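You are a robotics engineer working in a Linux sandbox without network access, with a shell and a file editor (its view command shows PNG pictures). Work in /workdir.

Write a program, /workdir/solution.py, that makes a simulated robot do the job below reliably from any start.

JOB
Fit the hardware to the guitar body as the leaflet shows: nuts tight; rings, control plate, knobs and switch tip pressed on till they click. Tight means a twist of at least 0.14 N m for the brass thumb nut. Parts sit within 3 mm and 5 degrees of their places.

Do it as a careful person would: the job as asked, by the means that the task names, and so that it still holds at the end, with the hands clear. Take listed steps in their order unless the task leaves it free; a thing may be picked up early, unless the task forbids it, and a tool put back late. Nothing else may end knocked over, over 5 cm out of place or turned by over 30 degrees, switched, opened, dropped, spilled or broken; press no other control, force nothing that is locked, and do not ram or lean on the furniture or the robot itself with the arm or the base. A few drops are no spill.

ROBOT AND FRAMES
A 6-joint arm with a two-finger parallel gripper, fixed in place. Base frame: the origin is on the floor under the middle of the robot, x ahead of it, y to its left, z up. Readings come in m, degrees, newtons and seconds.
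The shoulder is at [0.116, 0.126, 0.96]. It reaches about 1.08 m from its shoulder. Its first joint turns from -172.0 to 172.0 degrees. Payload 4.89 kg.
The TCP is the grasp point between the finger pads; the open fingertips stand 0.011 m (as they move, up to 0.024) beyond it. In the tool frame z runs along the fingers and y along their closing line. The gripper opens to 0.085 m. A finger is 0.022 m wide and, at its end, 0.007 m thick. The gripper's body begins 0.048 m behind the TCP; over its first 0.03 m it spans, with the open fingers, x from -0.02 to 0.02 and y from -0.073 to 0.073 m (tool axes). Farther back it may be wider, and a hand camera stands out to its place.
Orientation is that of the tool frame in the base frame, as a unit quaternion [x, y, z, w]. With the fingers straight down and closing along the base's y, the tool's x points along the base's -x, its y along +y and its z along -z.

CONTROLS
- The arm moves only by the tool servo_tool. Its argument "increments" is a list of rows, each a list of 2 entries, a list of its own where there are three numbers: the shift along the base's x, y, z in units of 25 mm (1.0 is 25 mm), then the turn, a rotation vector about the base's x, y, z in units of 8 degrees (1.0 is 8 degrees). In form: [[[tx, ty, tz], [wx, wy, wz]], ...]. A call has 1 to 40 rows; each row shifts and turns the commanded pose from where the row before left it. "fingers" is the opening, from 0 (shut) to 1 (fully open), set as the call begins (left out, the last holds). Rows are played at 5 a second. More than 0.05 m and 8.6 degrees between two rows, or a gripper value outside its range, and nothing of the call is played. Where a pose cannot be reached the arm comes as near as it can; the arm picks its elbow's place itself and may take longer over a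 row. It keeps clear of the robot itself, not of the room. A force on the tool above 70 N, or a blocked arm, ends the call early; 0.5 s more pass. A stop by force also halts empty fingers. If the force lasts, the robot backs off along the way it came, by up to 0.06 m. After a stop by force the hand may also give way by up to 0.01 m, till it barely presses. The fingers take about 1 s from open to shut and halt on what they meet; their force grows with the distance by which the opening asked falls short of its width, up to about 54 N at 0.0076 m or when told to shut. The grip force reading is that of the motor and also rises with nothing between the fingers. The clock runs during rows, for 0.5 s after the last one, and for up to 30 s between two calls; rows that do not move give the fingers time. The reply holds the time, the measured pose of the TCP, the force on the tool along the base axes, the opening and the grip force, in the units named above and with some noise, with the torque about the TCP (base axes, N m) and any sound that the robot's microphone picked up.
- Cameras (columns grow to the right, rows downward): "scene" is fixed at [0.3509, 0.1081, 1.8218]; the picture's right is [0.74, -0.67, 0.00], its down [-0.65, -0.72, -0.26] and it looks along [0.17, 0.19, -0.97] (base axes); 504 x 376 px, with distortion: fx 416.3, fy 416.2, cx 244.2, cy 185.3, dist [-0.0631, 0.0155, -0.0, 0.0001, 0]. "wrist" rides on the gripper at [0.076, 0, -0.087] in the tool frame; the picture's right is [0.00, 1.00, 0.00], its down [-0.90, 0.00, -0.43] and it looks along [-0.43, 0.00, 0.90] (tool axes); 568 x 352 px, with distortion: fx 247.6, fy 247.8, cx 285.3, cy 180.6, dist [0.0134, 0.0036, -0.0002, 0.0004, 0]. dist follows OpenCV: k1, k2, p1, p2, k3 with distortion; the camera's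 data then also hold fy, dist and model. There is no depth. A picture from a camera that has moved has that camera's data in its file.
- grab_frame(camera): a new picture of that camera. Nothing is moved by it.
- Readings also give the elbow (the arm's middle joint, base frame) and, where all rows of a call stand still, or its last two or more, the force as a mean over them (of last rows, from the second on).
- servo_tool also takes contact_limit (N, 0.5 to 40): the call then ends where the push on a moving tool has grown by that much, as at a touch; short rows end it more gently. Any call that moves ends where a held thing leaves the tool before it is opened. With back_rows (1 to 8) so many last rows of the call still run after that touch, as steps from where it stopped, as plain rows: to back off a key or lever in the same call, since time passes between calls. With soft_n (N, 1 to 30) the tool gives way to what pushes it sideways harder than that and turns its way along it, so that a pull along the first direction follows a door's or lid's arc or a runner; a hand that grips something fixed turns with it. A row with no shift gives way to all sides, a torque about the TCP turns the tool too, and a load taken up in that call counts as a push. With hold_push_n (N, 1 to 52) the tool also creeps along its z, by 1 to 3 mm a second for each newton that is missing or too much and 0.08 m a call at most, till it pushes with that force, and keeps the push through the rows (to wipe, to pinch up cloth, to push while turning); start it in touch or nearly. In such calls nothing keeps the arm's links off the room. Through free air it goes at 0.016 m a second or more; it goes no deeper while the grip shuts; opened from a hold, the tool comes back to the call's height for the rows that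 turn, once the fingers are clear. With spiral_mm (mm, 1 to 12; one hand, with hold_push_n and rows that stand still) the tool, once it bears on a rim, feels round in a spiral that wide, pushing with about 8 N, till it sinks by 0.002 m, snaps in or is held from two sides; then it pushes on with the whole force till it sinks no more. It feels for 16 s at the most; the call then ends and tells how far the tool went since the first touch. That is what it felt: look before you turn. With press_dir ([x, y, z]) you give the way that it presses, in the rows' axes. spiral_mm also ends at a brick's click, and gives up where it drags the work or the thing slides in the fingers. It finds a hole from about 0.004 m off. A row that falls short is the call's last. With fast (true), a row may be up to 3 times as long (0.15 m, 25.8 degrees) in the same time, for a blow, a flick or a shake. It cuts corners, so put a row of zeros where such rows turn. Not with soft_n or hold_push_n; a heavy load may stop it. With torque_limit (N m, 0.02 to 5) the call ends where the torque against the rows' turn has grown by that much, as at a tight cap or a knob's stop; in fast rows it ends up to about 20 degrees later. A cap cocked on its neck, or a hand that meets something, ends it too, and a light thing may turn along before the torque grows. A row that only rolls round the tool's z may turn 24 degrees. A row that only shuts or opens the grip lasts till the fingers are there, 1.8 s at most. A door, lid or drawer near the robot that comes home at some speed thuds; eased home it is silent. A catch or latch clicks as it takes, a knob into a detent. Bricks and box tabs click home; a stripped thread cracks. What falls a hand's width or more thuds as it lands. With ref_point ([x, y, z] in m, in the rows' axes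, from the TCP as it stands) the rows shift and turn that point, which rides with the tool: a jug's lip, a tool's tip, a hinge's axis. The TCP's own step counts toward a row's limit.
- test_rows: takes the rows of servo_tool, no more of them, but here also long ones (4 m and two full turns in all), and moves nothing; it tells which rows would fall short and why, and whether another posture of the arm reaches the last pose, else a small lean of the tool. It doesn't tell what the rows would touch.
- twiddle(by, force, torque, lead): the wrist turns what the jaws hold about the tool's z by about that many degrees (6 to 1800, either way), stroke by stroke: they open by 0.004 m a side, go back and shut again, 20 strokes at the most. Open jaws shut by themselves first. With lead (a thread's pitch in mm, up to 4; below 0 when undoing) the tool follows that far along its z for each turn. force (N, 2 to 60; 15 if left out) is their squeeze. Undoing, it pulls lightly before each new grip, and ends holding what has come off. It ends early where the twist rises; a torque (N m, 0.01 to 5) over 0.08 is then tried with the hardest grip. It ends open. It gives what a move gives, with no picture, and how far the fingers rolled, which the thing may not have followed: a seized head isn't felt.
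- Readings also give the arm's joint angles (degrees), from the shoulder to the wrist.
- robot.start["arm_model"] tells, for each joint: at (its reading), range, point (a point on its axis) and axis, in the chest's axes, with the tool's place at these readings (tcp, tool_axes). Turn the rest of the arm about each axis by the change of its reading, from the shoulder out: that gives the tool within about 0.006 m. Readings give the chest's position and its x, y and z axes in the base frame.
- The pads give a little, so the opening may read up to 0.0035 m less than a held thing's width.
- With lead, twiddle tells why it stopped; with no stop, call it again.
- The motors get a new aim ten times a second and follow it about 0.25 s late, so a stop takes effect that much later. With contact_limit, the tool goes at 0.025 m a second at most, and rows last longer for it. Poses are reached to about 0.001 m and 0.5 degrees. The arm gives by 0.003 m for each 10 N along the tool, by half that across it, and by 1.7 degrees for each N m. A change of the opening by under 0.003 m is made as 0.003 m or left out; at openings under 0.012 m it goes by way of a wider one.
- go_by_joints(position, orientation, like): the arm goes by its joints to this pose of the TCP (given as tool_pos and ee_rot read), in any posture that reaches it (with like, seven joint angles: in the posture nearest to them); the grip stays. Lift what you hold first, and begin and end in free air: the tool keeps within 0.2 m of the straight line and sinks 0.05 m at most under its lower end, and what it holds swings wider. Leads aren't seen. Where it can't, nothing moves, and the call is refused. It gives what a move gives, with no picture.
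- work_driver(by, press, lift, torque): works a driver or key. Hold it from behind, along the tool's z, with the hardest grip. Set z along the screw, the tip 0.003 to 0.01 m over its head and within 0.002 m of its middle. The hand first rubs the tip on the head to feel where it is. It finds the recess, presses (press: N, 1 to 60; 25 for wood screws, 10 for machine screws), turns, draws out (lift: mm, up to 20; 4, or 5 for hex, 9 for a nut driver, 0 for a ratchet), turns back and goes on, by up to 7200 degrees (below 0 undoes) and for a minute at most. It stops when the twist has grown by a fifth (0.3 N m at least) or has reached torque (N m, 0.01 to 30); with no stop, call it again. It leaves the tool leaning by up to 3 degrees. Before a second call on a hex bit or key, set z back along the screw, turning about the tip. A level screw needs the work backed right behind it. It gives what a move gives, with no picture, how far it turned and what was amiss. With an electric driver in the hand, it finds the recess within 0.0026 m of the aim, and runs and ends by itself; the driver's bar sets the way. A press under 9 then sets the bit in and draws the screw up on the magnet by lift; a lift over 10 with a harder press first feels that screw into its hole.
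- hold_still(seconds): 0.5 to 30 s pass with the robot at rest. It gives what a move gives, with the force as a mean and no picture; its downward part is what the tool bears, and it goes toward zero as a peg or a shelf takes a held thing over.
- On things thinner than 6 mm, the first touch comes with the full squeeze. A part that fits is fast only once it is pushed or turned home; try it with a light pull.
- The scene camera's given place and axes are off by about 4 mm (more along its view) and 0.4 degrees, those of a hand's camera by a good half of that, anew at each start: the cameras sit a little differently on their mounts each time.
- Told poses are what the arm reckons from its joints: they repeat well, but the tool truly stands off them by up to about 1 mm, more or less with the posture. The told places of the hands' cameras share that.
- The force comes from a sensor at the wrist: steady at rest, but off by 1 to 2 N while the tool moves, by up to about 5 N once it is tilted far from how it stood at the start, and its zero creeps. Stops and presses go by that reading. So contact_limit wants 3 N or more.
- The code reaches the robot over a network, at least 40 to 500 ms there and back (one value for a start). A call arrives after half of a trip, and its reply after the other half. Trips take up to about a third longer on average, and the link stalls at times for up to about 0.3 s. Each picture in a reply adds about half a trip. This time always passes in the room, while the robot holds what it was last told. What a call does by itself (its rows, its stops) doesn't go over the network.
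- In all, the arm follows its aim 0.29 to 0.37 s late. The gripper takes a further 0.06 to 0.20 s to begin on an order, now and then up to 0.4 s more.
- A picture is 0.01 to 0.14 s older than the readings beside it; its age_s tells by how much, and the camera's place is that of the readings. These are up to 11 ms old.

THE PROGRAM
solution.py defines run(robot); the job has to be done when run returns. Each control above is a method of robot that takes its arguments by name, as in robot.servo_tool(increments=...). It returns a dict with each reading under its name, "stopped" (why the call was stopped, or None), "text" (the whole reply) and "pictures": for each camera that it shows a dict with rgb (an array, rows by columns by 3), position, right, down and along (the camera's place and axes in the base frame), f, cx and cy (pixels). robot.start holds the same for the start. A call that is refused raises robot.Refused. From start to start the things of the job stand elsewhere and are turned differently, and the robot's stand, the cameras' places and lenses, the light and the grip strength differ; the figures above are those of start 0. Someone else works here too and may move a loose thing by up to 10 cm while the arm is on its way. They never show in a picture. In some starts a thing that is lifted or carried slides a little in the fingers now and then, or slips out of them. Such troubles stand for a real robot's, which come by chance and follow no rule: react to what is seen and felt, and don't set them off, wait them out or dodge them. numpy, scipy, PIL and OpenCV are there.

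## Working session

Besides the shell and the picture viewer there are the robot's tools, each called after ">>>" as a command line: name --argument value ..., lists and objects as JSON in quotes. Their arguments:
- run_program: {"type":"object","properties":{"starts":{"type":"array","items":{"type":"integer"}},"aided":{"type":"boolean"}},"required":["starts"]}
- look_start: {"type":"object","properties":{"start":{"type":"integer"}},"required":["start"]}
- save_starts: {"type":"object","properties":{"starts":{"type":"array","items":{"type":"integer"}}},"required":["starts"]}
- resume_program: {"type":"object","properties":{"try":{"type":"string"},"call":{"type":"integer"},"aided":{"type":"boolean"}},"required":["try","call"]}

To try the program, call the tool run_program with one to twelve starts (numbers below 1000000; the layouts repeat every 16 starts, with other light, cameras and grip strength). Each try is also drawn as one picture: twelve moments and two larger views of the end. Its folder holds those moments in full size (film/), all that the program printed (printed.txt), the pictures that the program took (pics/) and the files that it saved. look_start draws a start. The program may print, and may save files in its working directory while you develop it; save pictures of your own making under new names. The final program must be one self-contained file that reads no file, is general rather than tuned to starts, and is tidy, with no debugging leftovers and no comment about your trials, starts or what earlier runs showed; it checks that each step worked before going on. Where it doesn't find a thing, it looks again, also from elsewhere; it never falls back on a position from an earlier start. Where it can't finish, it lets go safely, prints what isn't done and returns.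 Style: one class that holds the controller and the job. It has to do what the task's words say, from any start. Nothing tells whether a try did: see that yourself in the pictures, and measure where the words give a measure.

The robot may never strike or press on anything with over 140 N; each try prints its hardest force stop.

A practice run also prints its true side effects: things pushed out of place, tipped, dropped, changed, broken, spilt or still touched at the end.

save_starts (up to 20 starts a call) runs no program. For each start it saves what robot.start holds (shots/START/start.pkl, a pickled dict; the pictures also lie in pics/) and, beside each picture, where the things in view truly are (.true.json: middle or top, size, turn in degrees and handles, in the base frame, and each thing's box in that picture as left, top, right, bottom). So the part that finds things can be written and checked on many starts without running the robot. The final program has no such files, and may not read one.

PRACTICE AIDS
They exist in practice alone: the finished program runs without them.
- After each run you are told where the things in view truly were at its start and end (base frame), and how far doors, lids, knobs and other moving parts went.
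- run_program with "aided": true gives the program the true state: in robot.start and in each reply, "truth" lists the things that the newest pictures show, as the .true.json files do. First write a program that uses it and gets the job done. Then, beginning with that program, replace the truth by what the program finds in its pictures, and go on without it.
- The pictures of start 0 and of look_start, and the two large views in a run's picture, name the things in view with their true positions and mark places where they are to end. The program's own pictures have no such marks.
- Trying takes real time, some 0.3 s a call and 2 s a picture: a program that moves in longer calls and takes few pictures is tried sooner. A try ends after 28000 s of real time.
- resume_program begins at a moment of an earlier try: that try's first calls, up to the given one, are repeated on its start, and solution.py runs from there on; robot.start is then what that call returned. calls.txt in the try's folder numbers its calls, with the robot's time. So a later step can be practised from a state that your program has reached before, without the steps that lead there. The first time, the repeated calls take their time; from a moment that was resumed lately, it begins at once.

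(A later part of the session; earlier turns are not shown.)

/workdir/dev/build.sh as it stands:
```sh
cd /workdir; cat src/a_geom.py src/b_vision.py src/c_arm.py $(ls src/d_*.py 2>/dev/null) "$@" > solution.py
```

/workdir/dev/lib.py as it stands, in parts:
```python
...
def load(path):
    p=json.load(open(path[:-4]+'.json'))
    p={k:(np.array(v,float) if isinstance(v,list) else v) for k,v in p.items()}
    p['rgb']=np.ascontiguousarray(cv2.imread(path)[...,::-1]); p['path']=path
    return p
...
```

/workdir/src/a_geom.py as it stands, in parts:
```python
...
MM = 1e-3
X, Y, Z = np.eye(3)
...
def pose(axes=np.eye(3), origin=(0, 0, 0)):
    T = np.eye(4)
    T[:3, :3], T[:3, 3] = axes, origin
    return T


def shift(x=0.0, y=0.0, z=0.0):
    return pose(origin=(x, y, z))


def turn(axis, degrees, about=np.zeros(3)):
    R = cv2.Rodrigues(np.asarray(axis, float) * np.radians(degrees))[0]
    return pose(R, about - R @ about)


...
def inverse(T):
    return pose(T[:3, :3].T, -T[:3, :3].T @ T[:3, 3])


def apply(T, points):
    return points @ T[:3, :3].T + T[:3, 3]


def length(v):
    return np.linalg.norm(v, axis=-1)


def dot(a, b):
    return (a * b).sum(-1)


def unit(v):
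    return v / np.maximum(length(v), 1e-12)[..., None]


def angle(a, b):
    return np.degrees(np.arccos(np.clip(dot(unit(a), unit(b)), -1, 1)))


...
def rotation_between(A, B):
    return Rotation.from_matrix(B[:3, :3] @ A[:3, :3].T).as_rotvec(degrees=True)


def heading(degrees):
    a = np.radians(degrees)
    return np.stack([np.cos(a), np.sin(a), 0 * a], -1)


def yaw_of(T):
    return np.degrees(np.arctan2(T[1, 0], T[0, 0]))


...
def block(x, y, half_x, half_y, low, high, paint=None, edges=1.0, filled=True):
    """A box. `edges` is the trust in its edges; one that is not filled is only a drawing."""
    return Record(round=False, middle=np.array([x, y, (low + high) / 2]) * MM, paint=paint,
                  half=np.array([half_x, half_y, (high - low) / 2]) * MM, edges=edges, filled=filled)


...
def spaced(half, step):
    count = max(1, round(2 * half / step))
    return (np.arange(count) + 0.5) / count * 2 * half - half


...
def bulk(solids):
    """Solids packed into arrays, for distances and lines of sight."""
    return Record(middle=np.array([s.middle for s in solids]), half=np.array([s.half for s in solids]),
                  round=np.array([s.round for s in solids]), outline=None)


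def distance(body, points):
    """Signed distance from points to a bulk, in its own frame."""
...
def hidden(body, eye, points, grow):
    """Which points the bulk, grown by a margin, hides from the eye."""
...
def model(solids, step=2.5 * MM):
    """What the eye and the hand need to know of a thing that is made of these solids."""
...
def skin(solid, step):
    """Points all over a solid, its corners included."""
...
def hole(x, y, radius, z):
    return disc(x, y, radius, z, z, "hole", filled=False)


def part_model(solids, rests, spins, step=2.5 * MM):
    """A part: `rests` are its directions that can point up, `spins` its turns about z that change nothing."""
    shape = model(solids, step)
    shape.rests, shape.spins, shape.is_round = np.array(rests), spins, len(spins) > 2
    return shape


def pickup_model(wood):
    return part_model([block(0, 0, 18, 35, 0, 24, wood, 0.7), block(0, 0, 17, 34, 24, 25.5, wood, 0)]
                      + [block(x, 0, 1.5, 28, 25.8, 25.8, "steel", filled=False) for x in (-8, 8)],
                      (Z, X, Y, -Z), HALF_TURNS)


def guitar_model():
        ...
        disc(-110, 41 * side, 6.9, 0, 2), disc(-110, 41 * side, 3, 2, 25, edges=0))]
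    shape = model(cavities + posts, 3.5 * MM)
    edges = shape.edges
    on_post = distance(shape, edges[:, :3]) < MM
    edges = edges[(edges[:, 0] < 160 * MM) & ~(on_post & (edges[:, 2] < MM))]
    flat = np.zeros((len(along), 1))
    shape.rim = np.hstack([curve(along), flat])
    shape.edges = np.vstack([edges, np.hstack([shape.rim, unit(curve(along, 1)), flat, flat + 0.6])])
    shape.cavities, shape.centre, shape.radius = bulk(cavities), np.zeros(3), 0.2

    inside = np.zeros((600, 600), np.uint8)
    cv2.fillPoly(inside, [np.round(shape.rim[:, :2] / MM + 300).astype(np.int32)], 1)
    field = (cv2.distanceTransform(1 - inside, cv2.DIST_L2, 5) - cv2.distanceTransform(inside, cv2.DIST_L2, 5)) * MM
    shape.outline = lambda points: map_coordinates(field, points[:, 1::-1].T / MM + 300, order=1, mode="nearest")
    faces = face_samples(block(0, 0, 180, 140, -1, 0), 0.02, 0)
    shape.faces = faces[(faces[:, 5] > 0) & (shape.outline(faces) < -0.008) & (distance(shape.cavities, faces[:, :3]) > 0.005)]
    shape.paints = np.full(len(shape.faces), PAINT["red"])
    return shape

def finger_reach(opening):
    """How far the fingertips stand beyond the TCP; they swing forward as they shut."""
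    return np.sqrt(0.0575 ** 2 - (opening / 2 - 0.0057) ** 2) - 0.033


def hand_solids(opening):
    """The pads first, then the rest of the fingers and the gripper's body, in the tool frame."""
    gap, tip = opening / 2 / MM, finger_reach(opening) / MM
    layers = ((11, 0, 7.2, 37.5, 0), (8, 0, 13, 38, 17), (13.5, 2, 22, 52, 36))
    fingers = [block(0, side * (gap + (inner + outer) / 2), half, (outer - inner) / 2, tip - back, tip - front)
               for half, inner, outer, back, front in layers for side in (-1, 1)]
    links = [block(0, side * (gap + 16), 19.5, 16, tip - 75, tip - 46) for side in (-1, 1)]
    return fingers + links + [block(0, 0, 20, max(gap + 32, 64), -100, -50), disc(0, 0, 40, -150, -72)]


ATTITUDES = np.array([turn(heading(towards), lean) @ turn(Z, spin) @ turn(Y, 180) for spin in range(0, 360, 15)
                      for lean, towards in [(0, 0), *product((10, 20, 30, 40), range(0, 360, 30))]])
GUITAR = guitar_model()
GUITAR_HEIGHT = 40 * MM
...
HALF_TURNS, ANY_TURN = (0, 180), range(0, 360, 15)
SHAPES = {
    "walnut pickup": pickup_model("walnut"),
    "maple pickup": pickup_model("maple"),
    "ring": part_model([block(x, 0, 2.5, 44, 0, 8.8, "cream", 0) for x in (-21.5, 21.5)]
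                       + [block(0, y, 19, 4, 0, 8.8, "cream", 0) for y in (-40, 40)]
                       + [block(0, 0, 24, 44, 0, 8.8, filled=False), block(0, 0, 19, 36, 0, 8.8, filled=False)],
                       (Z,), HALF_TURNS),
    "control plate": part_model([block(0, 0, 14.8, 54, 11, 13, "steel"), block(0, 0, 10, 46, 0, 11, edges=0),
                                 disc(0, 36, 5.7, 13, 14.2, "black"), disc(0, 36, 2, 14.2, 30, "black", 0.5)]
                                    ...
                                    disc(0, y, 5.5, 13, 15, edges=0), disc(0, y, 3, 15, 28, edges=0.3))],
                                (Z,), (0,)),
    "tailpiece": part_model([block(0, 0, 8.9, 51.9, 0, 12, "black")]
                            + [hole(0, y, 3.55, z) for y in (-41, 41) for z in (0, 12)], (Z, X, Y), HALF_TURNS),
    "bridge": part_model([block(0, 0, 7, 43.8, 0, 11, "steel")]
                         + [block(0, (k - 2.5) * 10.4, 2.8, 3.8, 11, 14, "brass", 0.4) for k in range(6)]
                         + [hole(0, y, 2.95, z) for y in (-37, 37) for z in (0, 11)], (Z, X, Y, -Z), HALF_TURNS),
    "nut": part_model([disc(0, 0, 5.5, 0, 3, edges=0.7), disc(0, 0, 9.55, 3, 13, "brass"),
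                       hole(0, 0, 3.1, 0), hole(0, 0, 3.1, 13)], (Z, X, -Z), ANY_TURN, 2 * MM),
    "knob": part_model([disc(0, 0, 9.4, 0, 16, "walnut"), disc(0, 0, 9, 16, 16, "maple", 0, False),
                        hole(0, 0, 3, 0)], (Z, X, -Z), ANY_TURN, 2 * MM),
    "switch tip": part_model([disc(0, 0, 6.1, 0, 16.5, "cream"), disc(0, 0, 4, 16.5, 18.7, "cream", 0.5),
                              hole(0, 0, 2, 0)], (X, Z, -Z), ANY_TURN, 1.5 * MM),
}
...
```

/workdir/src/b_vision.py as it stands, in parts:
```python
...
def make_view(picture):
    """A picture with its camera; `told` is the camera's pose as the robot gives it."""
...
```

```bash
cd /workdir; sed -n '90,200p' runs/012_start127/printed.txt | sed -e "s/{\"joints allow[^]]*\]//; s/'stops so far': '1, the hardest at 70 N'//; s/the force on the tool changed by as much as was asked; the commanded pose now lies on the row's line, as far along as the tool got/CONTACT/g" | cut -c1-220; cat dev/o2.txt | grep -v '^ mat' | cut -c1-420
```

```text
tool_pos: [0.4849, 0.4914, 0.8288]
ee_rot: [-0.539, 0.842, 0.007, 0.017]
force: [-0.4, 0.0, 0.4]
mean force: [-0.5, 0.04, 0.66]
moment: [0.0, -0.04, 0.0]
grip_width: 0.0
gripper_force: 41.0
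joint angles: [37.0, 32.2, 0.0, 97.9, 132.2, 89.4, -28.3]
elbow: [0.237, 0.142, 1.3201]
chest position: [-0.0001, -0.0, 0.96]
chest axes: [[1.0, 0.0, 0.0], [0.0, 1.0, 0.0], [0.0, 0.0, 1.0]]
stops so far: 1, the hardest at 70 N
fingers rolled: 160.0
strokes: 2
stopped: the grip shut on nothing
  open tcp [-110.3  -39.9   49.4] w 28.1 F [-0.1  0.   0.6] stop None , }
nut fit [-0.5  0.6 -0.6 -0.  -0.  -0. ] [np.float64(0.52), np.float64(0.48)]
  grip tcp [-309.3  130.1  -12.9] w 19.1 F [-0.1  0.1 -0. ] stop None , }
  inhand [ 0.5  0.3 -0.   0.  -0.1 -0. ] 0.5 guitar [-0.6 -0.3 -0.  -0.  -0.  -0.1] 0.38
  hover tcp [-109.4   41.5   55. ] w 19.1 F [ 0.1  0.2 -0.1] stop None , }
  off [ 0.2 -0.1  2.7  0.  -0.1 -0.1]
  down tcp [-109.1   41.1   47.5] w 18.8 F [0.3 0.2 0.4] stop stopped in row 13: CONTACT , , 'stopped in row 13': "CONTACT"}
  off [ 0.4 -0.5 -4.8 -0.   0.  -0.3]
  twiddle tcp [-109.3   40.3   45.6] w 28.4 F [ 0.2 -0.1  0.8] stop None {, 'fingers rolled': 881.0, 'strokes': 7}
t: 412.5
tool_pos: [0.5406, 0.5483, 0.8249]
ee_rot: [0.841, 0.542, 0.006, -0.001]
force: [0.1, -0.1, 1.0]
mean force: [0.15, -0.13, 0.78]
moment: [0.0, 0.01, 0.0]
grip_width: 0.0284
gripper_force: 0.0
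joint angles: [38.1, 41.9, 0.0, 80.7, 123.2, 89.8, 152.5]
elbow: [0.279, 0.1812, 1.277]
chest position: [-0.0001, -0.0, 0.96]
chest axes: [[1.0, 0.0, 0.0], [0.0, 1.0, 0.0], [0.0, 0.0, 1.0]]
stops so far: 1, the hardest at 70 N
fingers rolled: 881.0
strokes: 7
  open tcp [-109.3   40.3   45.6] w 28.4 F [ 0.1 -0.1  0.8] stop None , }
control plate fit [-0.5 -0.4 -0.7  0.  -0.1 -0. ] [np.float64(0.78), np.float64(0.66)]
  grip tcp [-300.   -68.2    2. ] w 29.9 F [-0.3 -0.1  0.7] stop None , }
  inhand [-0.4  1.3 -0.4 -0.   0.5  0. ] 0.74 guitar [ 0.1  0.1 -0.  -0.  -0.  -0.2] 0.31
  hover tcp [-67.4 -98.2  35.8] w 29.9 F [0.3 0.  0. ] stop None , }
  off [ 0.8 -0.8  3.1 -0.4  0.  -0.1]
  down tcp [-66.2 -97.8  31. ] w 29.9 F [ 2.6 -0.7 -0.8] stop stopped in row 8: CONTACT , , 'stopped in row 8': "CONTACT"}
  off [ 0.4  0.5 -1.7 -0.2  0.2  0. ]
  open tcp [-67.3 -97.5  31.2] w 38.0 F [ 0.2 -0.   0.4] stop None , }
  touch tcp [-67.5 -97.3  28.2] w 15.9 F [-0.1  0.1  3.9] stop None , }
  press tcp [-67.4 -97.   26.5] w 15.1 F [-7.7 -5.2 39. ] stop None , 'heard': 'snap', }
knob fit [ 0.7  1.1  1.3 -0.   0.  -0. ] [np.float64(0.53), np.float64(0.53)]
  grip tcp [-290.4 -184.9   -6.8] w 17.7 F [ 1.  -4.6 24.8] stop None , }
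Traceback (most recent call last):
  File "solution.py", line 682, in run
    job.go(shift(z=.02)@job.tool,step=.01)
    ~~~~~~^^^^^^^^^^^^^^^^^^^^^^^^^^^^^^^^
  File "solution.py", line 550, in go
    raise RuntimeError("the arm fell short of its goal")
RuntimeError: the arm fell short of its goal
8 t 53  walnut [11] *0.63/10 0.13/0 | maple  [0] *0.52/0 *0.42/90 *0.30/121 | ring [0, 0] *0.91/0 *0.90/0 0.27/0 | contro [0] *0.66/0 0.44/0 | tailpi [0] *0.61/0 0.16/0 | bridge [90] *0.36/89 *0.20/179 *0.19/0 | nut [0, 0] *0.54/0 *0.48/0 *0.33/179 *0.19/179 | knob [0, 0] *0.41/0 *0.40/0 0.28/76 0.23/104 | switch [90] *0.58/89 0.11/101
9 t 41  walnut [0] *0.61/0 0.27/0 | maple  [0] *0.63/0 0.25/0 | ring [0, 0] *0.90/0 *0.83/0 0.23/0 | contro [0] *0.79/0 0.44/0 | tailpi [0] *0.54/0 0.27/0 *0.19/90 | bridge [0] *0.69/0 0.43/0 | nut [0, 29] *0.53/0 *0.38/0 0.35/90 *0.29/179 | knob [0, 0] *0.53/0 *0.47/0 0.24/90 0.20/93 | switch [90] *0.58/89 *0.21/0 *0.19/0
10 t 41  walnut [0] *0.58/0 0.19/0 | maple  [0] *0.61/0 0.22/0 | ring [0, 0] *0.86/0 *0.74/0 0.15/0 | contro [0] *0.71/0 0.44/0 | tailpi [0] *0.60/0 0.32/0 | bridge [0] *0.63/0 0.39/0 |BAD nut [0, 90] *0.31/90 *0.18/0 0.15/0 0.14/0 | knob [0, 0] *0.50/0 *0.49/0 0.22/0 *0.15/89 | switch [90] *0.57/89 *0.15/0 0.00/0
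11 t 35  walnut [13] *0.21/0 0.19/0 0.18/89 | maple  [0] *0.60/0 0.15/0 | ring [0, 0] *0.80/0 *0.73/0 0.19/0 | contro [0] *0.70/0 0.50/0 | tailpi [0] *0.48/0 0.27/0 0.21/90 | bridge [0] *0.55/0 0.35/0 0.12/90 | nut [0, 0] *0.52/0 *0.43/0 *0.26/179 *0.20/179 | knob [0, 0] *0.42/0 *0.37/0 0.16/67 0.15/89 | switch [90] *0.62/89 0.10/89
12 t 35 BAD walnut [7] 0.25/0 0.19/89 0.18/89 |BAD maple  [0] 0.13/0 0.10/89 0.10/90 | ring [0, 0] *0.82/0 *0.81/0 0.15/0 | contro [0] *0.75/0 0.39/0 | tailpi [0] *0.68/0 0.34/0 | bridge [0] *0.68/0 0.41/0 | nut [0, 0] *0.57/0 *0.45/0 *0.28/179 *0.23/179 | knob [0, 0] *0.47/0 *0.44/0 0.13/0 *0.10/179 | switch [90] *0.43/90 0.15/0 0.10/89
13 t 30  walnut [13] *0.50/15 0.25/11 0.22/90 | maple  [0] *0.52/0 0.19/0 0.15/89 | ring [0, 0] *0.78/0 *0.76/0 0.25/0 | contro [0] *0.70/0 0.36/0 | tailpi [0] *0.51/0 *0.27/90 0.19/0 | bridge [0] *0.69/0 0.45/0 | nut [0, 0] *0.48/0 *0.45/0 *0.27/179 *0.20/179 | knob [0, 0] *0.49/0 *0.47/0 0.23/0 0.16/75 | switch [90] *0.58/89 0.20/0 0.16/0
14 t 30  walnut [11] *0.69/12 *0.58/9 | maple  [0] *0.53/0 0.35/89 *0.24/90 | ring [0, 0] *0.82/0 *0.77/0 0.15/0 | contro [0] *0.74/0 0.38/0 | tailpi [0] *0.67/0 0.17/0 | bridge [0] *0.64/0 0.38/0 | nut [0, 0] *0.64/0 *0.49/0 *0.38/179 0.31/89 | knob [0, 90] *0.49/0 *0.46/89 *0.17/179 0.16/0 | switch [90] *0.44/89 *0.22/0 0.10/179
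15 t 27  walnut [0] *0.73/0 0.38/0 | maple  [0] *0.70/0 0.19/0 | ring [0, 0] *0.93/0 *0.88/0 0.21/0 | contro [0] *0.89/0 0.49/0 | tailpi [0] *0.68/0 0.29/0 | bridge [0] *0.79/0 0.49/0 | nut [0, 0] *0.61/0 *0.53/0 *0.26/89 *0.26/89 | knob [0, 0] *0.52/0 *0.50/0 *0.16/179 0.14/0 | switch [90] *0.41/89 0.16/22 0.08/89
```

View /workdir/runs/012_start127/film.png

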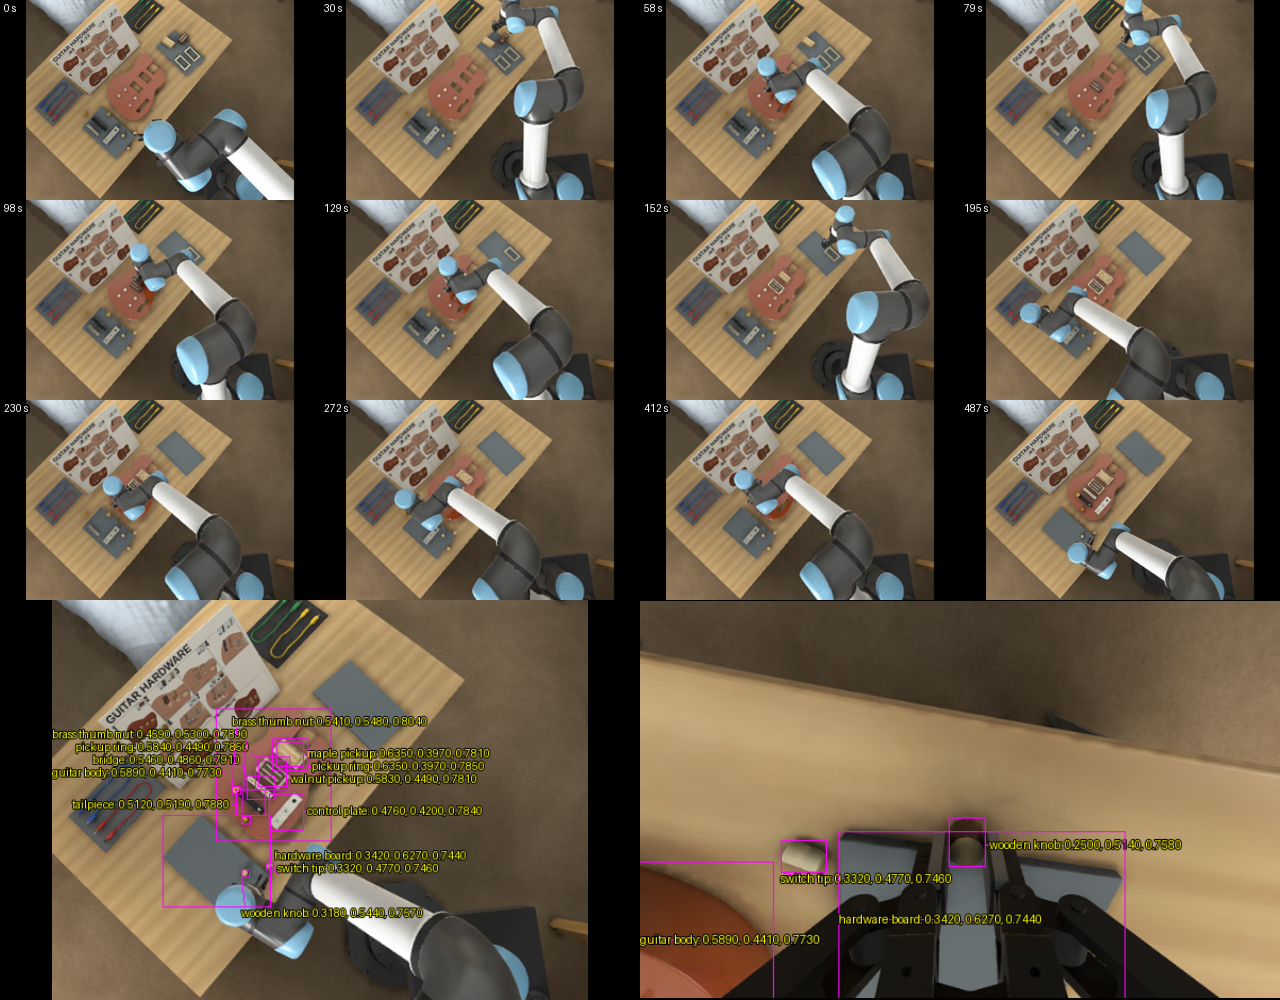

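```bash
cd /workdir; cp -r src /workdir/dev/src_v0; python3 - <<'E'
import re
p='src/a_geom.py'; s=open(p).read()

s=s.replace('''def part_model(solids, rests, spins, step=2.5 * MM):
    """A part: `rests` are its directions that can point up, `spins` its turns about z that change nothing."""
    shape = model(solids, step)
    shape.rests, shape.spins, shape.is_round = np.array(rests), spins, len(spins) > 2
    return shape
''','''def part_model(solids, grips, rests, spins, step=2.5 * MM):
    """A part. `grips` are the (axis, box) across which it can be pinched, `rests` its directions
    that can point up, and `spins` its turns about z that change nothing."""
    shape = model(solids, step)
    shape.grips, shape.rests, shape.spins, shape.is_round = grips, np.array(rests), spins, len(spins) > 2
    return shape
''')
s=s.replace('''for x in (-8, 8)],
                      (Z, X, Y, -Z), HALF_TURNS)''','''for x in (-8, 8)],
                      [(axis, block(0, 0, 18, 35, 0, 24)) for axis in (X, Y)], (Z, X, Y, -Z), HALF_TURNS)''')
s=s.replace('''block(0, 0, 19, 36, 0, 8.8, filled=False)],
                       (Z,), HALF_TURNS),''','''block(0, 0, 19, 36, 0, 8.8, filled=False)],
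                       [(X, block(0, 0, 24, 44, 0, 8.8))] + [(Y, block(0, y, 19, 4, 0, 8.8)) for y in (-40, 40)],
                       (Z,), HALF_TURNS),''')
s=s.replace('''                                (Z,), (0,)),''','''                                [(X, block(0, 0, 14.8, 54, 11, 13))], (Z,), (0,)),''')
s=s.replace('''for z in (0, 12)], (Z, X, Y), HALF_TURNS),''','''for z in (0, 12)],
                            [(axis, block(0, 0, 8.9, 51.9, 0, 12)) for axis in (X, Z)], (Z, X, Y), HALF_TURNS),''')
s=s.replace('''for z in (0, 11)], (Z, X, Y, -Z), HALF_TURNS),''','''for z in (0, 11)],
                         [(X, block(0, 0, 7, 43.8, 0, 11)), (Z, block(0, 0, 2.8, 30, 0, 14))],
                         (Z, X, Y, -Z), HALF_TURNS),''')
s=s.replace('''hole(0, 0, 3.1, 13)], (Z, X, -Z), ANY_TURN, 2 * MM),''','''hole(0, 0, 3.1, 13)],
                      [(Y, block(0, 0, 0, 9.55, 3, 13))], (Z, X, -Z), ANY_TURN, 2 * MM),''')
s=s.replace('''hole(0, 0, 3, 0)], (Z, X, -Z), ANY_TURN, 2 * MM),''','''hole(0, 0, 3, 0)], [(Y, block(0, 0, 0, 9.4, 0, 16))], (Z, X, -Z), ANY_TURN, 2 * MM),''')
s=s.replace('''hole(0, 0, 2, 0)], (X, Z, -Z), ANY_TURN, 1.5 * MM),''','''hole(0, 0, 2, 0)], [(Y, block(0, 0, 0, 6.1, 0, 16.5))], (X, Z, -Z), ANY_TURN, 1.5 * MM),''')
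s=s.replace('''    shape.cavities, shape.centre, shape.radius = bulk(cavities), np.zeros(3), 0.2
''','''    shape.cavities, shape.centre, shape.radius = bulk(cavities), np.zeros(3), 0.2
    shape.low, shape.high = shape.rim.min(0) - Z, shape.rim.max(0) + shape.high[2] * Z
''')
s=s.replace('''def hand_solids(opening):
    """The pads first, then the rest of the fingers and the gripper's body, in the tool frame."""
    gap, tip = opening / 2 / MM, finger_reach(opening) / MM
    layers = ((11, 0, 7.2, 37.5, 0), (8, 0, 13, 38, 17), (13.5, 2, 22, 52, 36))''','''def hand_solids(opening, swell=0.0):
    """The pads first, then the rest of the fingers and the gripper's body, in the tool frame."""
    gap, tip = opening / 2 / MM, finger_reach(opening) / MM
    layers = ((11 + swell, 0, 7.2 + swell, 37.5, 0), (8, 0, 13, 38, 17), (13.5, 2, 22, 52, 36))''')
s=s.replace('''ATTITUDES = np.array(''','''@cache
def hand_skin(millimetres):
    """Points all over the hand at an opening, and the room that each of them needs."""
    solids = hand_solids(millimetres * MM, 1.0)
    skins = [skin(solid, (5 if k < 2 else 12) * MM) for k, solid in enumerate(solids)]
    margins = [np.full(len(points), (0.4, 1.0, 3.0)[min(k // 2, 2)] * MM) for k, points in enumerate(skins)]
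    return np.vstack(skins), np.concatenate(margins)


ATTITUDES = np.array(''')
s+='''

def grasp_table(shape):
    """Every way to pinch a part: tool poses in its frame, with widths, costs and families of like attitude."""
    poses, rows = [], []
    for across, box in shape.grips:
        inward, width = X if across[2] else -Z, 2 * box.half @ across
        frame = pose(np.stack([np.cross(across, inward), across, inward], 1), box.middle)
        half = abs(box.half @ frame[:3, :3])
        patch = np.array([(a, 0, b) for a in spaced(half[0], 2 * MM) for b in spaced(half[2], MM)])
        most = min(1.0, 0.022 / max(half) / 2) * len(patch)
        for pitch in range(0, 360, 5):
            local = patch @ turn(Y, pitch)[:3, :3]
            tips = np.array(list(product(np.arange(-4, 5) * max(2.5 * MM, max(half) / 6), [0],
                                         local[:, 2].min() + np.arange(2.5, 34 + max(half) / MM) * MM)))
            inside = tips[:, None] - local
            hold = np.clip(np.minimum(0.011 - abs(inside[..., 0]), 0.018 - abs(inside[..., 2] - 0.018)) / (3 * MM), 0, 1)
            firm = hold.sum(1) > 0.1 * most
            hold, tips = hold[firm], tips[firm]
            lever = length(apply(frame, hold @ patch / hold.sum(1)[:, None]) - shape.centre)
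            costs = 400 * lever + 100 * abs(tips[:, 0]) - 12 * np.log(np.minimum(hold.sum(1) / most, 0.8))
            for flip in (0, 180):
                tools = np.tile(turn(Z, flip), (len(tips), 1, 1))
                tools[:, :3, 3] = tips - finger_reach(width) * Z
                poses.append(frame @ turn(Y, pitch) @ tools)
                rows += [(width, cost, len(poses)) for cost in costs]
    widths, costs, families = np.transpose(rows)
    return Record(poses=np.concatenate(poses), widths=widths, costs=costs, families=families)


def regrasps(shape, up):
    """How many pinches it takes to bring a part upright that rests with its direction `up` pointing up."""
    if abs(up[2]) > 0.7:
        return 0 if up[2] > 0 else 2
    return 1 if any(abs(across @ up) + across[2] < 0.5 for across, _ in shape.grips) else 2


def slot(name, x, y, entry, rest, seat, yaw=0, press=None):
    """A part's place on the guitar. Its underside engages at the height `entry`, comes to lie at `rest`
    and ends at `seat`; `press` is the (height on the part, opening) for fingertips that press it home."""
    return Record(name=name, pose=shift(x * MM, y * MM) @ turn(Z, yaw), entry=entry * MM, rest=rest * MM,
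                  seat=seat * MM, press=press and np.array(press) * MM, part=None, done=False)


SLOTS = [slot("walnut pickup", -10, 0, 0, -12, -12), slot("maple pickup", 63.8, 0, 0, -12, -12),
         *(slot("ring", x, 0, 13.5, 2, 0, press=(8.8, 41)) for x in (-10, 63.8)),
         slot("tailpiece", -110, 0, 25, 2, 2), slot("bridge", -62, 0, 18, 4, 4),
         *(slot("nut", -110, y, 25, 20.2, 14) for y in (-41, 41)),
         slot("control plate", -66.1, -96, 0, -8, -11, -90, press=(13, 16)),
         slot("switch tip", -30.1, -96, 19, 10, 8, press=(18.7, 0)),
         *(slot("knob", x, -96, 17, 8, 6, press=(16, 0)) for x in (-102.1, -66.1))]
'''
open(p,'w').write(s)
E
cat > src/c_arm.py <<'E'


# ---------------------------------------------------------------- the controller and the job

class GuitarJob:
    """Drives the arm and does the job. A step that fails raises RuntimeError."""

    STILL = [[0.0] * 3, [0.0] * 3]
    FULL_OPENING = 85 * MM
    GIVE = np.array([0.15, 0.15, 0.3]) * MM

    def __init__(self, robot):
        self.robot = robot
        self.sounds = ""
        self.read(robot.start)
        arm = robot.start["arm_model"]
        points, axes = np.array(arm["point"]), np.array(arm["axis"])
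        flat = points - np.outer(points @ axes[1], axes[1])
        self.arm = Record(base=np.array(robot.start["chest position"]) + points[0], roll=arm["range"][6][1] - 2,
                          offset=(points[6] - points[0]) @ axes[1], upper=length(flat[3] - flat[1]),
                          fore=length(flat[4] - flat[3]), wrist=abs((points[6] - points[4]) @ axes[5]),
                          hand=(arm["tcp"] - points[5]) @ axes[6])
        self.camera = inverse(self.tool) @ make_view(robot.start["pictures"]["wrist"]).told
        self.mount = Record(pose=np.eye(4))
        self.table = 0.74
        self.tone = None
        self.guitar = None
        self.leaflet = []
        self.mats = []
        self.slots = [Record(**vars(slot)) for slot in SLOTS]
        self.parts = [Record(name=slot.name, shape=SHAPES[slot.name], pose=None, seen=None, mistaken=[])
                      for slot in SLOTS]
        self.held = None
        self.grasp = None
        self.tare = np.zeros(3)

    # ---- readings and motion

    def read(self, reply):
        self.tool = pose(Rotation.from_quat(reply["ee_rot"]).as_matrix(), reply["tool_pos"])
        self.opening = reply["grip_width"]
        self.force = np.array(reply.get("mean force", reply["force"]))
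        self.sounds += str(reply.get("heard", ""))
        self.reply = reply
        return reply

    def posture(self, T):
        """The arm at one or many tool poses: its spare reach, its last joint's roll, where its wrist lies."""
        arm, x, z = self.arm, T[..., :3, 0], T[..., :3, 2]
        knuckle = T[..., :3, 3] - arm.hand * z
        out = knuckle - arm.base
        ahead = heading(np.degrees(np.arctan2(out[..., 1], out[..., 0])
                                   - np.arcsin(np.minimum(1.0, arm.offset / length(out[..., :2])))))
        side = np.cross(Z, ahead)
        link = unit(np.cross(z, side))
        wrist = knuckle - arm.wrist * link
        stretch = np.hypot(dot(wrist - arm.base, ahead), wrist[..., 2] - arm.base[2])
        roll = np.degrees(np.arctan2(dot(np.cross(x, link), z), -dot(link, x)))
        spare = arm.upper + arm.fore - 6 * MM - stretch
        return Record(spare=spare, roll=roll, ahead=ahead,
                      ok=(spare > 0) & (stretch > 0.25) & (abs(roll) < arm.roll) & (abs(dot(z, side)) < 0.94),
                      joints=np.stack([knuckle + 0.06 * z, knuckle, wrist, wrist - arm.offset * side], -2))

    def waypoints(self, start, goal, step):
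        """Poses on a straight way to the goal, with the wrist rolling evenly within its range."""
        rolls = self.posture(start).roll, self.posture(goal).roll
        lean = angle(start[:3, 2], goal[:3, 2])
        axis = unit(np.cross(start[:3, 2], goal[:3, 2])) if lean > 1e-3 else X
        turning = max(length(rotation_between(start, goal)), np.hypot(lean, rolls[1] - rolls[0]))
        count = int(max(length(goal[:3, 3] - start[:3, 3]) / step, turning / 7.0)) + 1
        while count < 400:
            poses = []
            for share in np.arange(1, count) / count:
                T = pose(turn(axis, lean * share)[:3, :3] @ start[:3, :3],
                         start[:3, 3] + share * (goal[:3, 3] - start[:3, 3]))
                posture = self.posture(T)
                T[:3, 3] += posture.ahead * min(posture.spare + 2 * MM, 0)
                slip = rolls[0] + share * (rolls[1] - rolls[0]) - self.posture(T).roll
                poses.append(T @ turn(Z, slip))
            poses.append(goal)
            if all(length(rotation_between(a, b)) < 8 and length(b[:3, 3] - a[:3, 3]) < 0.048
                   for a, b in zip([start] + poses, poses)):
                return poses
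            count += 1 + count // 8
        raise RuntimeError("no smooth way for the arm")

    def way(self, start, goals, step):
        return [T for a, b in zip([start, *goals], goals) for T in self.waypoints(a, b, step)]

    def play(self, rows, **options):
        """Play rows, in several calls if need be; tells whether they all ran."""
        for first in range(0, len(rows), 40):
            if self.read(self.robot.servo_tool(increments=rows[first:first + 40], **options))["stopped"]:
                return False
        return True

    def move(self, *goals, step=0.04, **options):
        poses = self.way(self.tool, goals, step)
        return self.play([[((b[:3, 3] - a[:3, 3]) / 0.025).tolist(), (rotation_between(a, b) / 8).tolist()]
                          for a, b in zip([self.tool] + poses, poses)] + [self.STILL], **options)

    def is_at(self, goal, within, degrees):
        return length(goal[:3, 3] - self.tool[:3, 3]) < within and length(rotation_between(self.tool, goal)) < degrees

    def go(self, *goals, step=0.04, opening=None):
        """Move through free air and come to rest at the last goal."""
        options = {} if opening is None else {"fingers": min(opening / self.FULL_OPENING, 1.0)}
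        for legs in (goals, goals[-1:]):
            if not self.move(*legs, step=step, **options):
                raise RuntimeError(f"the arm was stopped: {self.reply['stopped']}")
            if self.is_at(goals[-1], 4 * MM, 2):
                return
        raise RuntimeError("the arm fell short of its goal")

    def home_in(self, goal, within=0.35 * MM):
        """Go to a pose close by as exactly as the arm can."""
        for _ in range(5):
            if self.is_at(goal, within, 0.4):
                break
            self.go(goal, step=0.01)

    def lower(self, goal, step, limit):
        """Go slowly to a pose; tells whether the hand got there without a touch."""
        return self.move(goal, step=step, contact_limit=limit)

    def set_fingers(self, opening):
        self.play([self.STILL] * 4, fingers=min(opening / self.FULL_OPENING, 1.0))

    def ease(self):
        """Give way till the tool presses on nothing."""
        for _ in range(3):
            push = self.force - self.tare
            if length(push) < 2.5:
                break
            axes = self.tool[:3, :3]
            self.play([[(axes @ (push @ axes * self.GIVE) / 0.025).tolist(), [0.0] * 3]] + [self.STILL] * 2)

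    def raised(self, T, height):
        """The pose lifted till the TCP is at this height, drawn in where the arm is too short."""
        T = shift(z=max(0.0, height - T[2, 3])) @ T
        posture = self.posture(T)
        return shift(*posture.ahead * min(posture.spare, 0)) @ T

    def hang(self, T):
        """How far the fingertips, or what they hold, reach under the TCP at a tool pose."""
        if not self.held:
            return 0.028
        return T[2, 3] - apply(T @ inverse(self.grasp), self.held.shape.skin)[:, 2].min()

    def travel(self, goal, opening=None):
        """Go up, across over everything on the table, and down to the goal."""
        height = self.table + GUITAR_HEIGHT + 0.036 + max(self.hang(self.tool), self.hang(goal))
        back = -Y if self.guitar is None else -self.guitar[:3, 1]
        for rise, aside in product((0, 0.02, 0.05, 0.1, 0.2, 0.3), (0, 0.08)):
            ends = [self.raised(T, height + rise) for T in (self.tool, goal)]
            route = [ends[0], *(self.raised(shift(*back * aside) @ T, 0) for T in ends if aside), ends[1]]
            poses = np.array(self.way(route[0], route[1:], 0.02))
            if self.room(poses, max(opening or 0, self.opening), self.things(), self.held).min() > 4 * MM:
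                break
        self.go(*route, goal, opening=opening, step=0.03 if self.held else 0.04)

    # ---- room for the hand

    def things(self, but=None):
        """The (shape, pose) of everything that is known to lie on the table."""
        known = [(p.shape, p.pose) for p in self.parts if p.pose is not None and p is not but and p is not self.held]
        return known + self.leaflet + self.mats + ([(GUITAR, self.guitar)] if self.guitar is not None else [])

    def gaps(self, points, things, table=None, horizon=0.02):
        """How far each point is from the table and, up to the horizon, from these things."""
        flat = points.reshape(-1, 3)
        gap, low, high = flat[:, 2] - (table or self.table), flat.min(0), flat.max(0)
        for shape, T in things:
            centre = apply(T, shape.centre)
            if length(centre - np.clip(centre, low, high)) < shape.radius + horizon:
                local = apply(inverse(T), flat)
                near = ((local > shape.low - horizon) & (local < shape.high + horizon)).all(1)
                if near.any():
                    gap[near] = np.minimum(gap[near], distance(shape, local[near]))
        return gap.reshape(points.shape[:-1])

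    def room(self, poses, opening, things, load=None):
        """The least room that the wrist, the camera, the hand and its load have to spare at each tool pose."""
        def spread(tools, points):
            return points @ tools[:, :3, :3].transpose(0, 2, 1) + tools[:, None, :3, 3]

        balls = np.hstack([spread(poses, apply(self.camera, -12 * MM * Z[None])), self.posture(poses).joints])
        spare = (self.gaps(balls, things, horizon=0.09) - [0.034, 0.05, 0.06, 0.07, 0.065]).min(1)
        points, margins = hand_skin(round(opening / MM))
        if load:
            points = np.vstack([points, apply(inverse(self.grasp), load.shape.skin)])
            margins = np.r_[margins, np.zeros(len(load.shape.skin))]
        clear = spare > 0
        if clear.any():
            gaps = self.gaps(spread(poses[clear], points), things, horizon=0.012)
            spare[clear] = np.minimum(spare[clear], (gaps - margins).min(1))
        return spare

    def easiest(self, poses, costs, opening, things):
        """Of these tool poses, the cheapest that the arm can take with room to spare: (cost, index, room)."""
        posture = self.posture(poses)
        sights = poses[:, :3, :3] @ -self.camera[:3, 3]
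        costs = (costs + 0.3 * angle(poses[:, :3, 2], -Z) + 0.3 * np.maximum(angle(sights, -Z) - 45, 0)
                 + 400 * np.maximum(0.03 - posture.spare, 0) + 0.3 * np.maximum(abs(posture.roll) - 150, 0)
                 + 0.005 * abs(posture.roll))
        order = np.flatnonzero(posture.ok & (posture.spare > 5 * MM))
        order, most = order[np.argsort(costs[order])], -6 * MM
        for batch in np.split(order, np.arange(2, len(order), 16)):
            if len(batch):
                rooms = self.room(poses[batch], opening, things)
                most = max(most, rooms.max())
                if most > 0:
                    first = batch[np.argmax(rooms > 0)]
                    return costs[first], first, most
        return np.inf, None, most

    # ---- looking

    def look(self):
        view = make_view(self.robot.grab_frame(camera="wrist")["pictures"]["wrist"])
        self.tool = view.told @ inverse(self.camera)
        view.pose, view.table = view.told @ self.mount.pose, self.tone
        view.hand = [(bulk(hand_solids(self.opening)), self.tool)]
        return view

    def aim(self, point, span, ray, but=None):
        """Put the camera about `span` from a point, looking at it as nearly along `ray` as the arm allows."""
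        index, slant, back = np.meshgrid(np.arange(len(ATTITUDES)), (8, 18, 28), (0, 0.025, 0.06, 0.11))
        poses, slant, back = ATTITUDES[index.ravel()], slant.ravel(), back.ravel()
        sights = dot(poses[:, :3, :3], (heading(slant) @ np.array([Z, -X, Y]))[:, None])
        eyes = point - sights * (span + back)[:, None]
        poses[:, :3, 3] = eyes - poses[:, :3, :3] @ self.camera[:3, 3]
        posture = self.posture(poses)
        cost = (angle(sights, ray) + 0.25 * angle(poses[:, :3, 2], -Z) + 0.1 * abs(slant - 18) + 250 * back
                + 0.015 * abs(posture.roll - self.posture(self.tool).roll))
        order = np.flatnonzero(posture.ok)[np.argsort(cost[posture.ok])]
        for batch in np.split(order, np.arange(12, len(order), 12)):
            for k in batch[self.room(poses[batch], self.FULL_OPENING, self.things(), self.held) > 8 * MM]:
                if not any(hidden(shape, apply(inverse(T), eyes[k]), apply(inverse(T), point[None] + 5 * MM * Z), 0)[0]
                           for shape, T in self.things(but)):
                    self.travel(poses[k], None if self.held else self.FULL_OPENING)
                    return self.look()
        raise RuntimeError("no place to look from")

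    def on_guitar(self, x, y, z=0.0):
        return apply(self.guitar, np.array([x, y, z]))

    def slanted(self, bearing, slant):
        """A line of sight that is `slant` degrees off the vertical, towards a bearing on the guitar."""
        return heading(yaw_of(self.guitar) + bearing) * np.sin(np.radians(slant)) - Z * np.cos(np.radians(slant))
E
```

```text
(no output)
```

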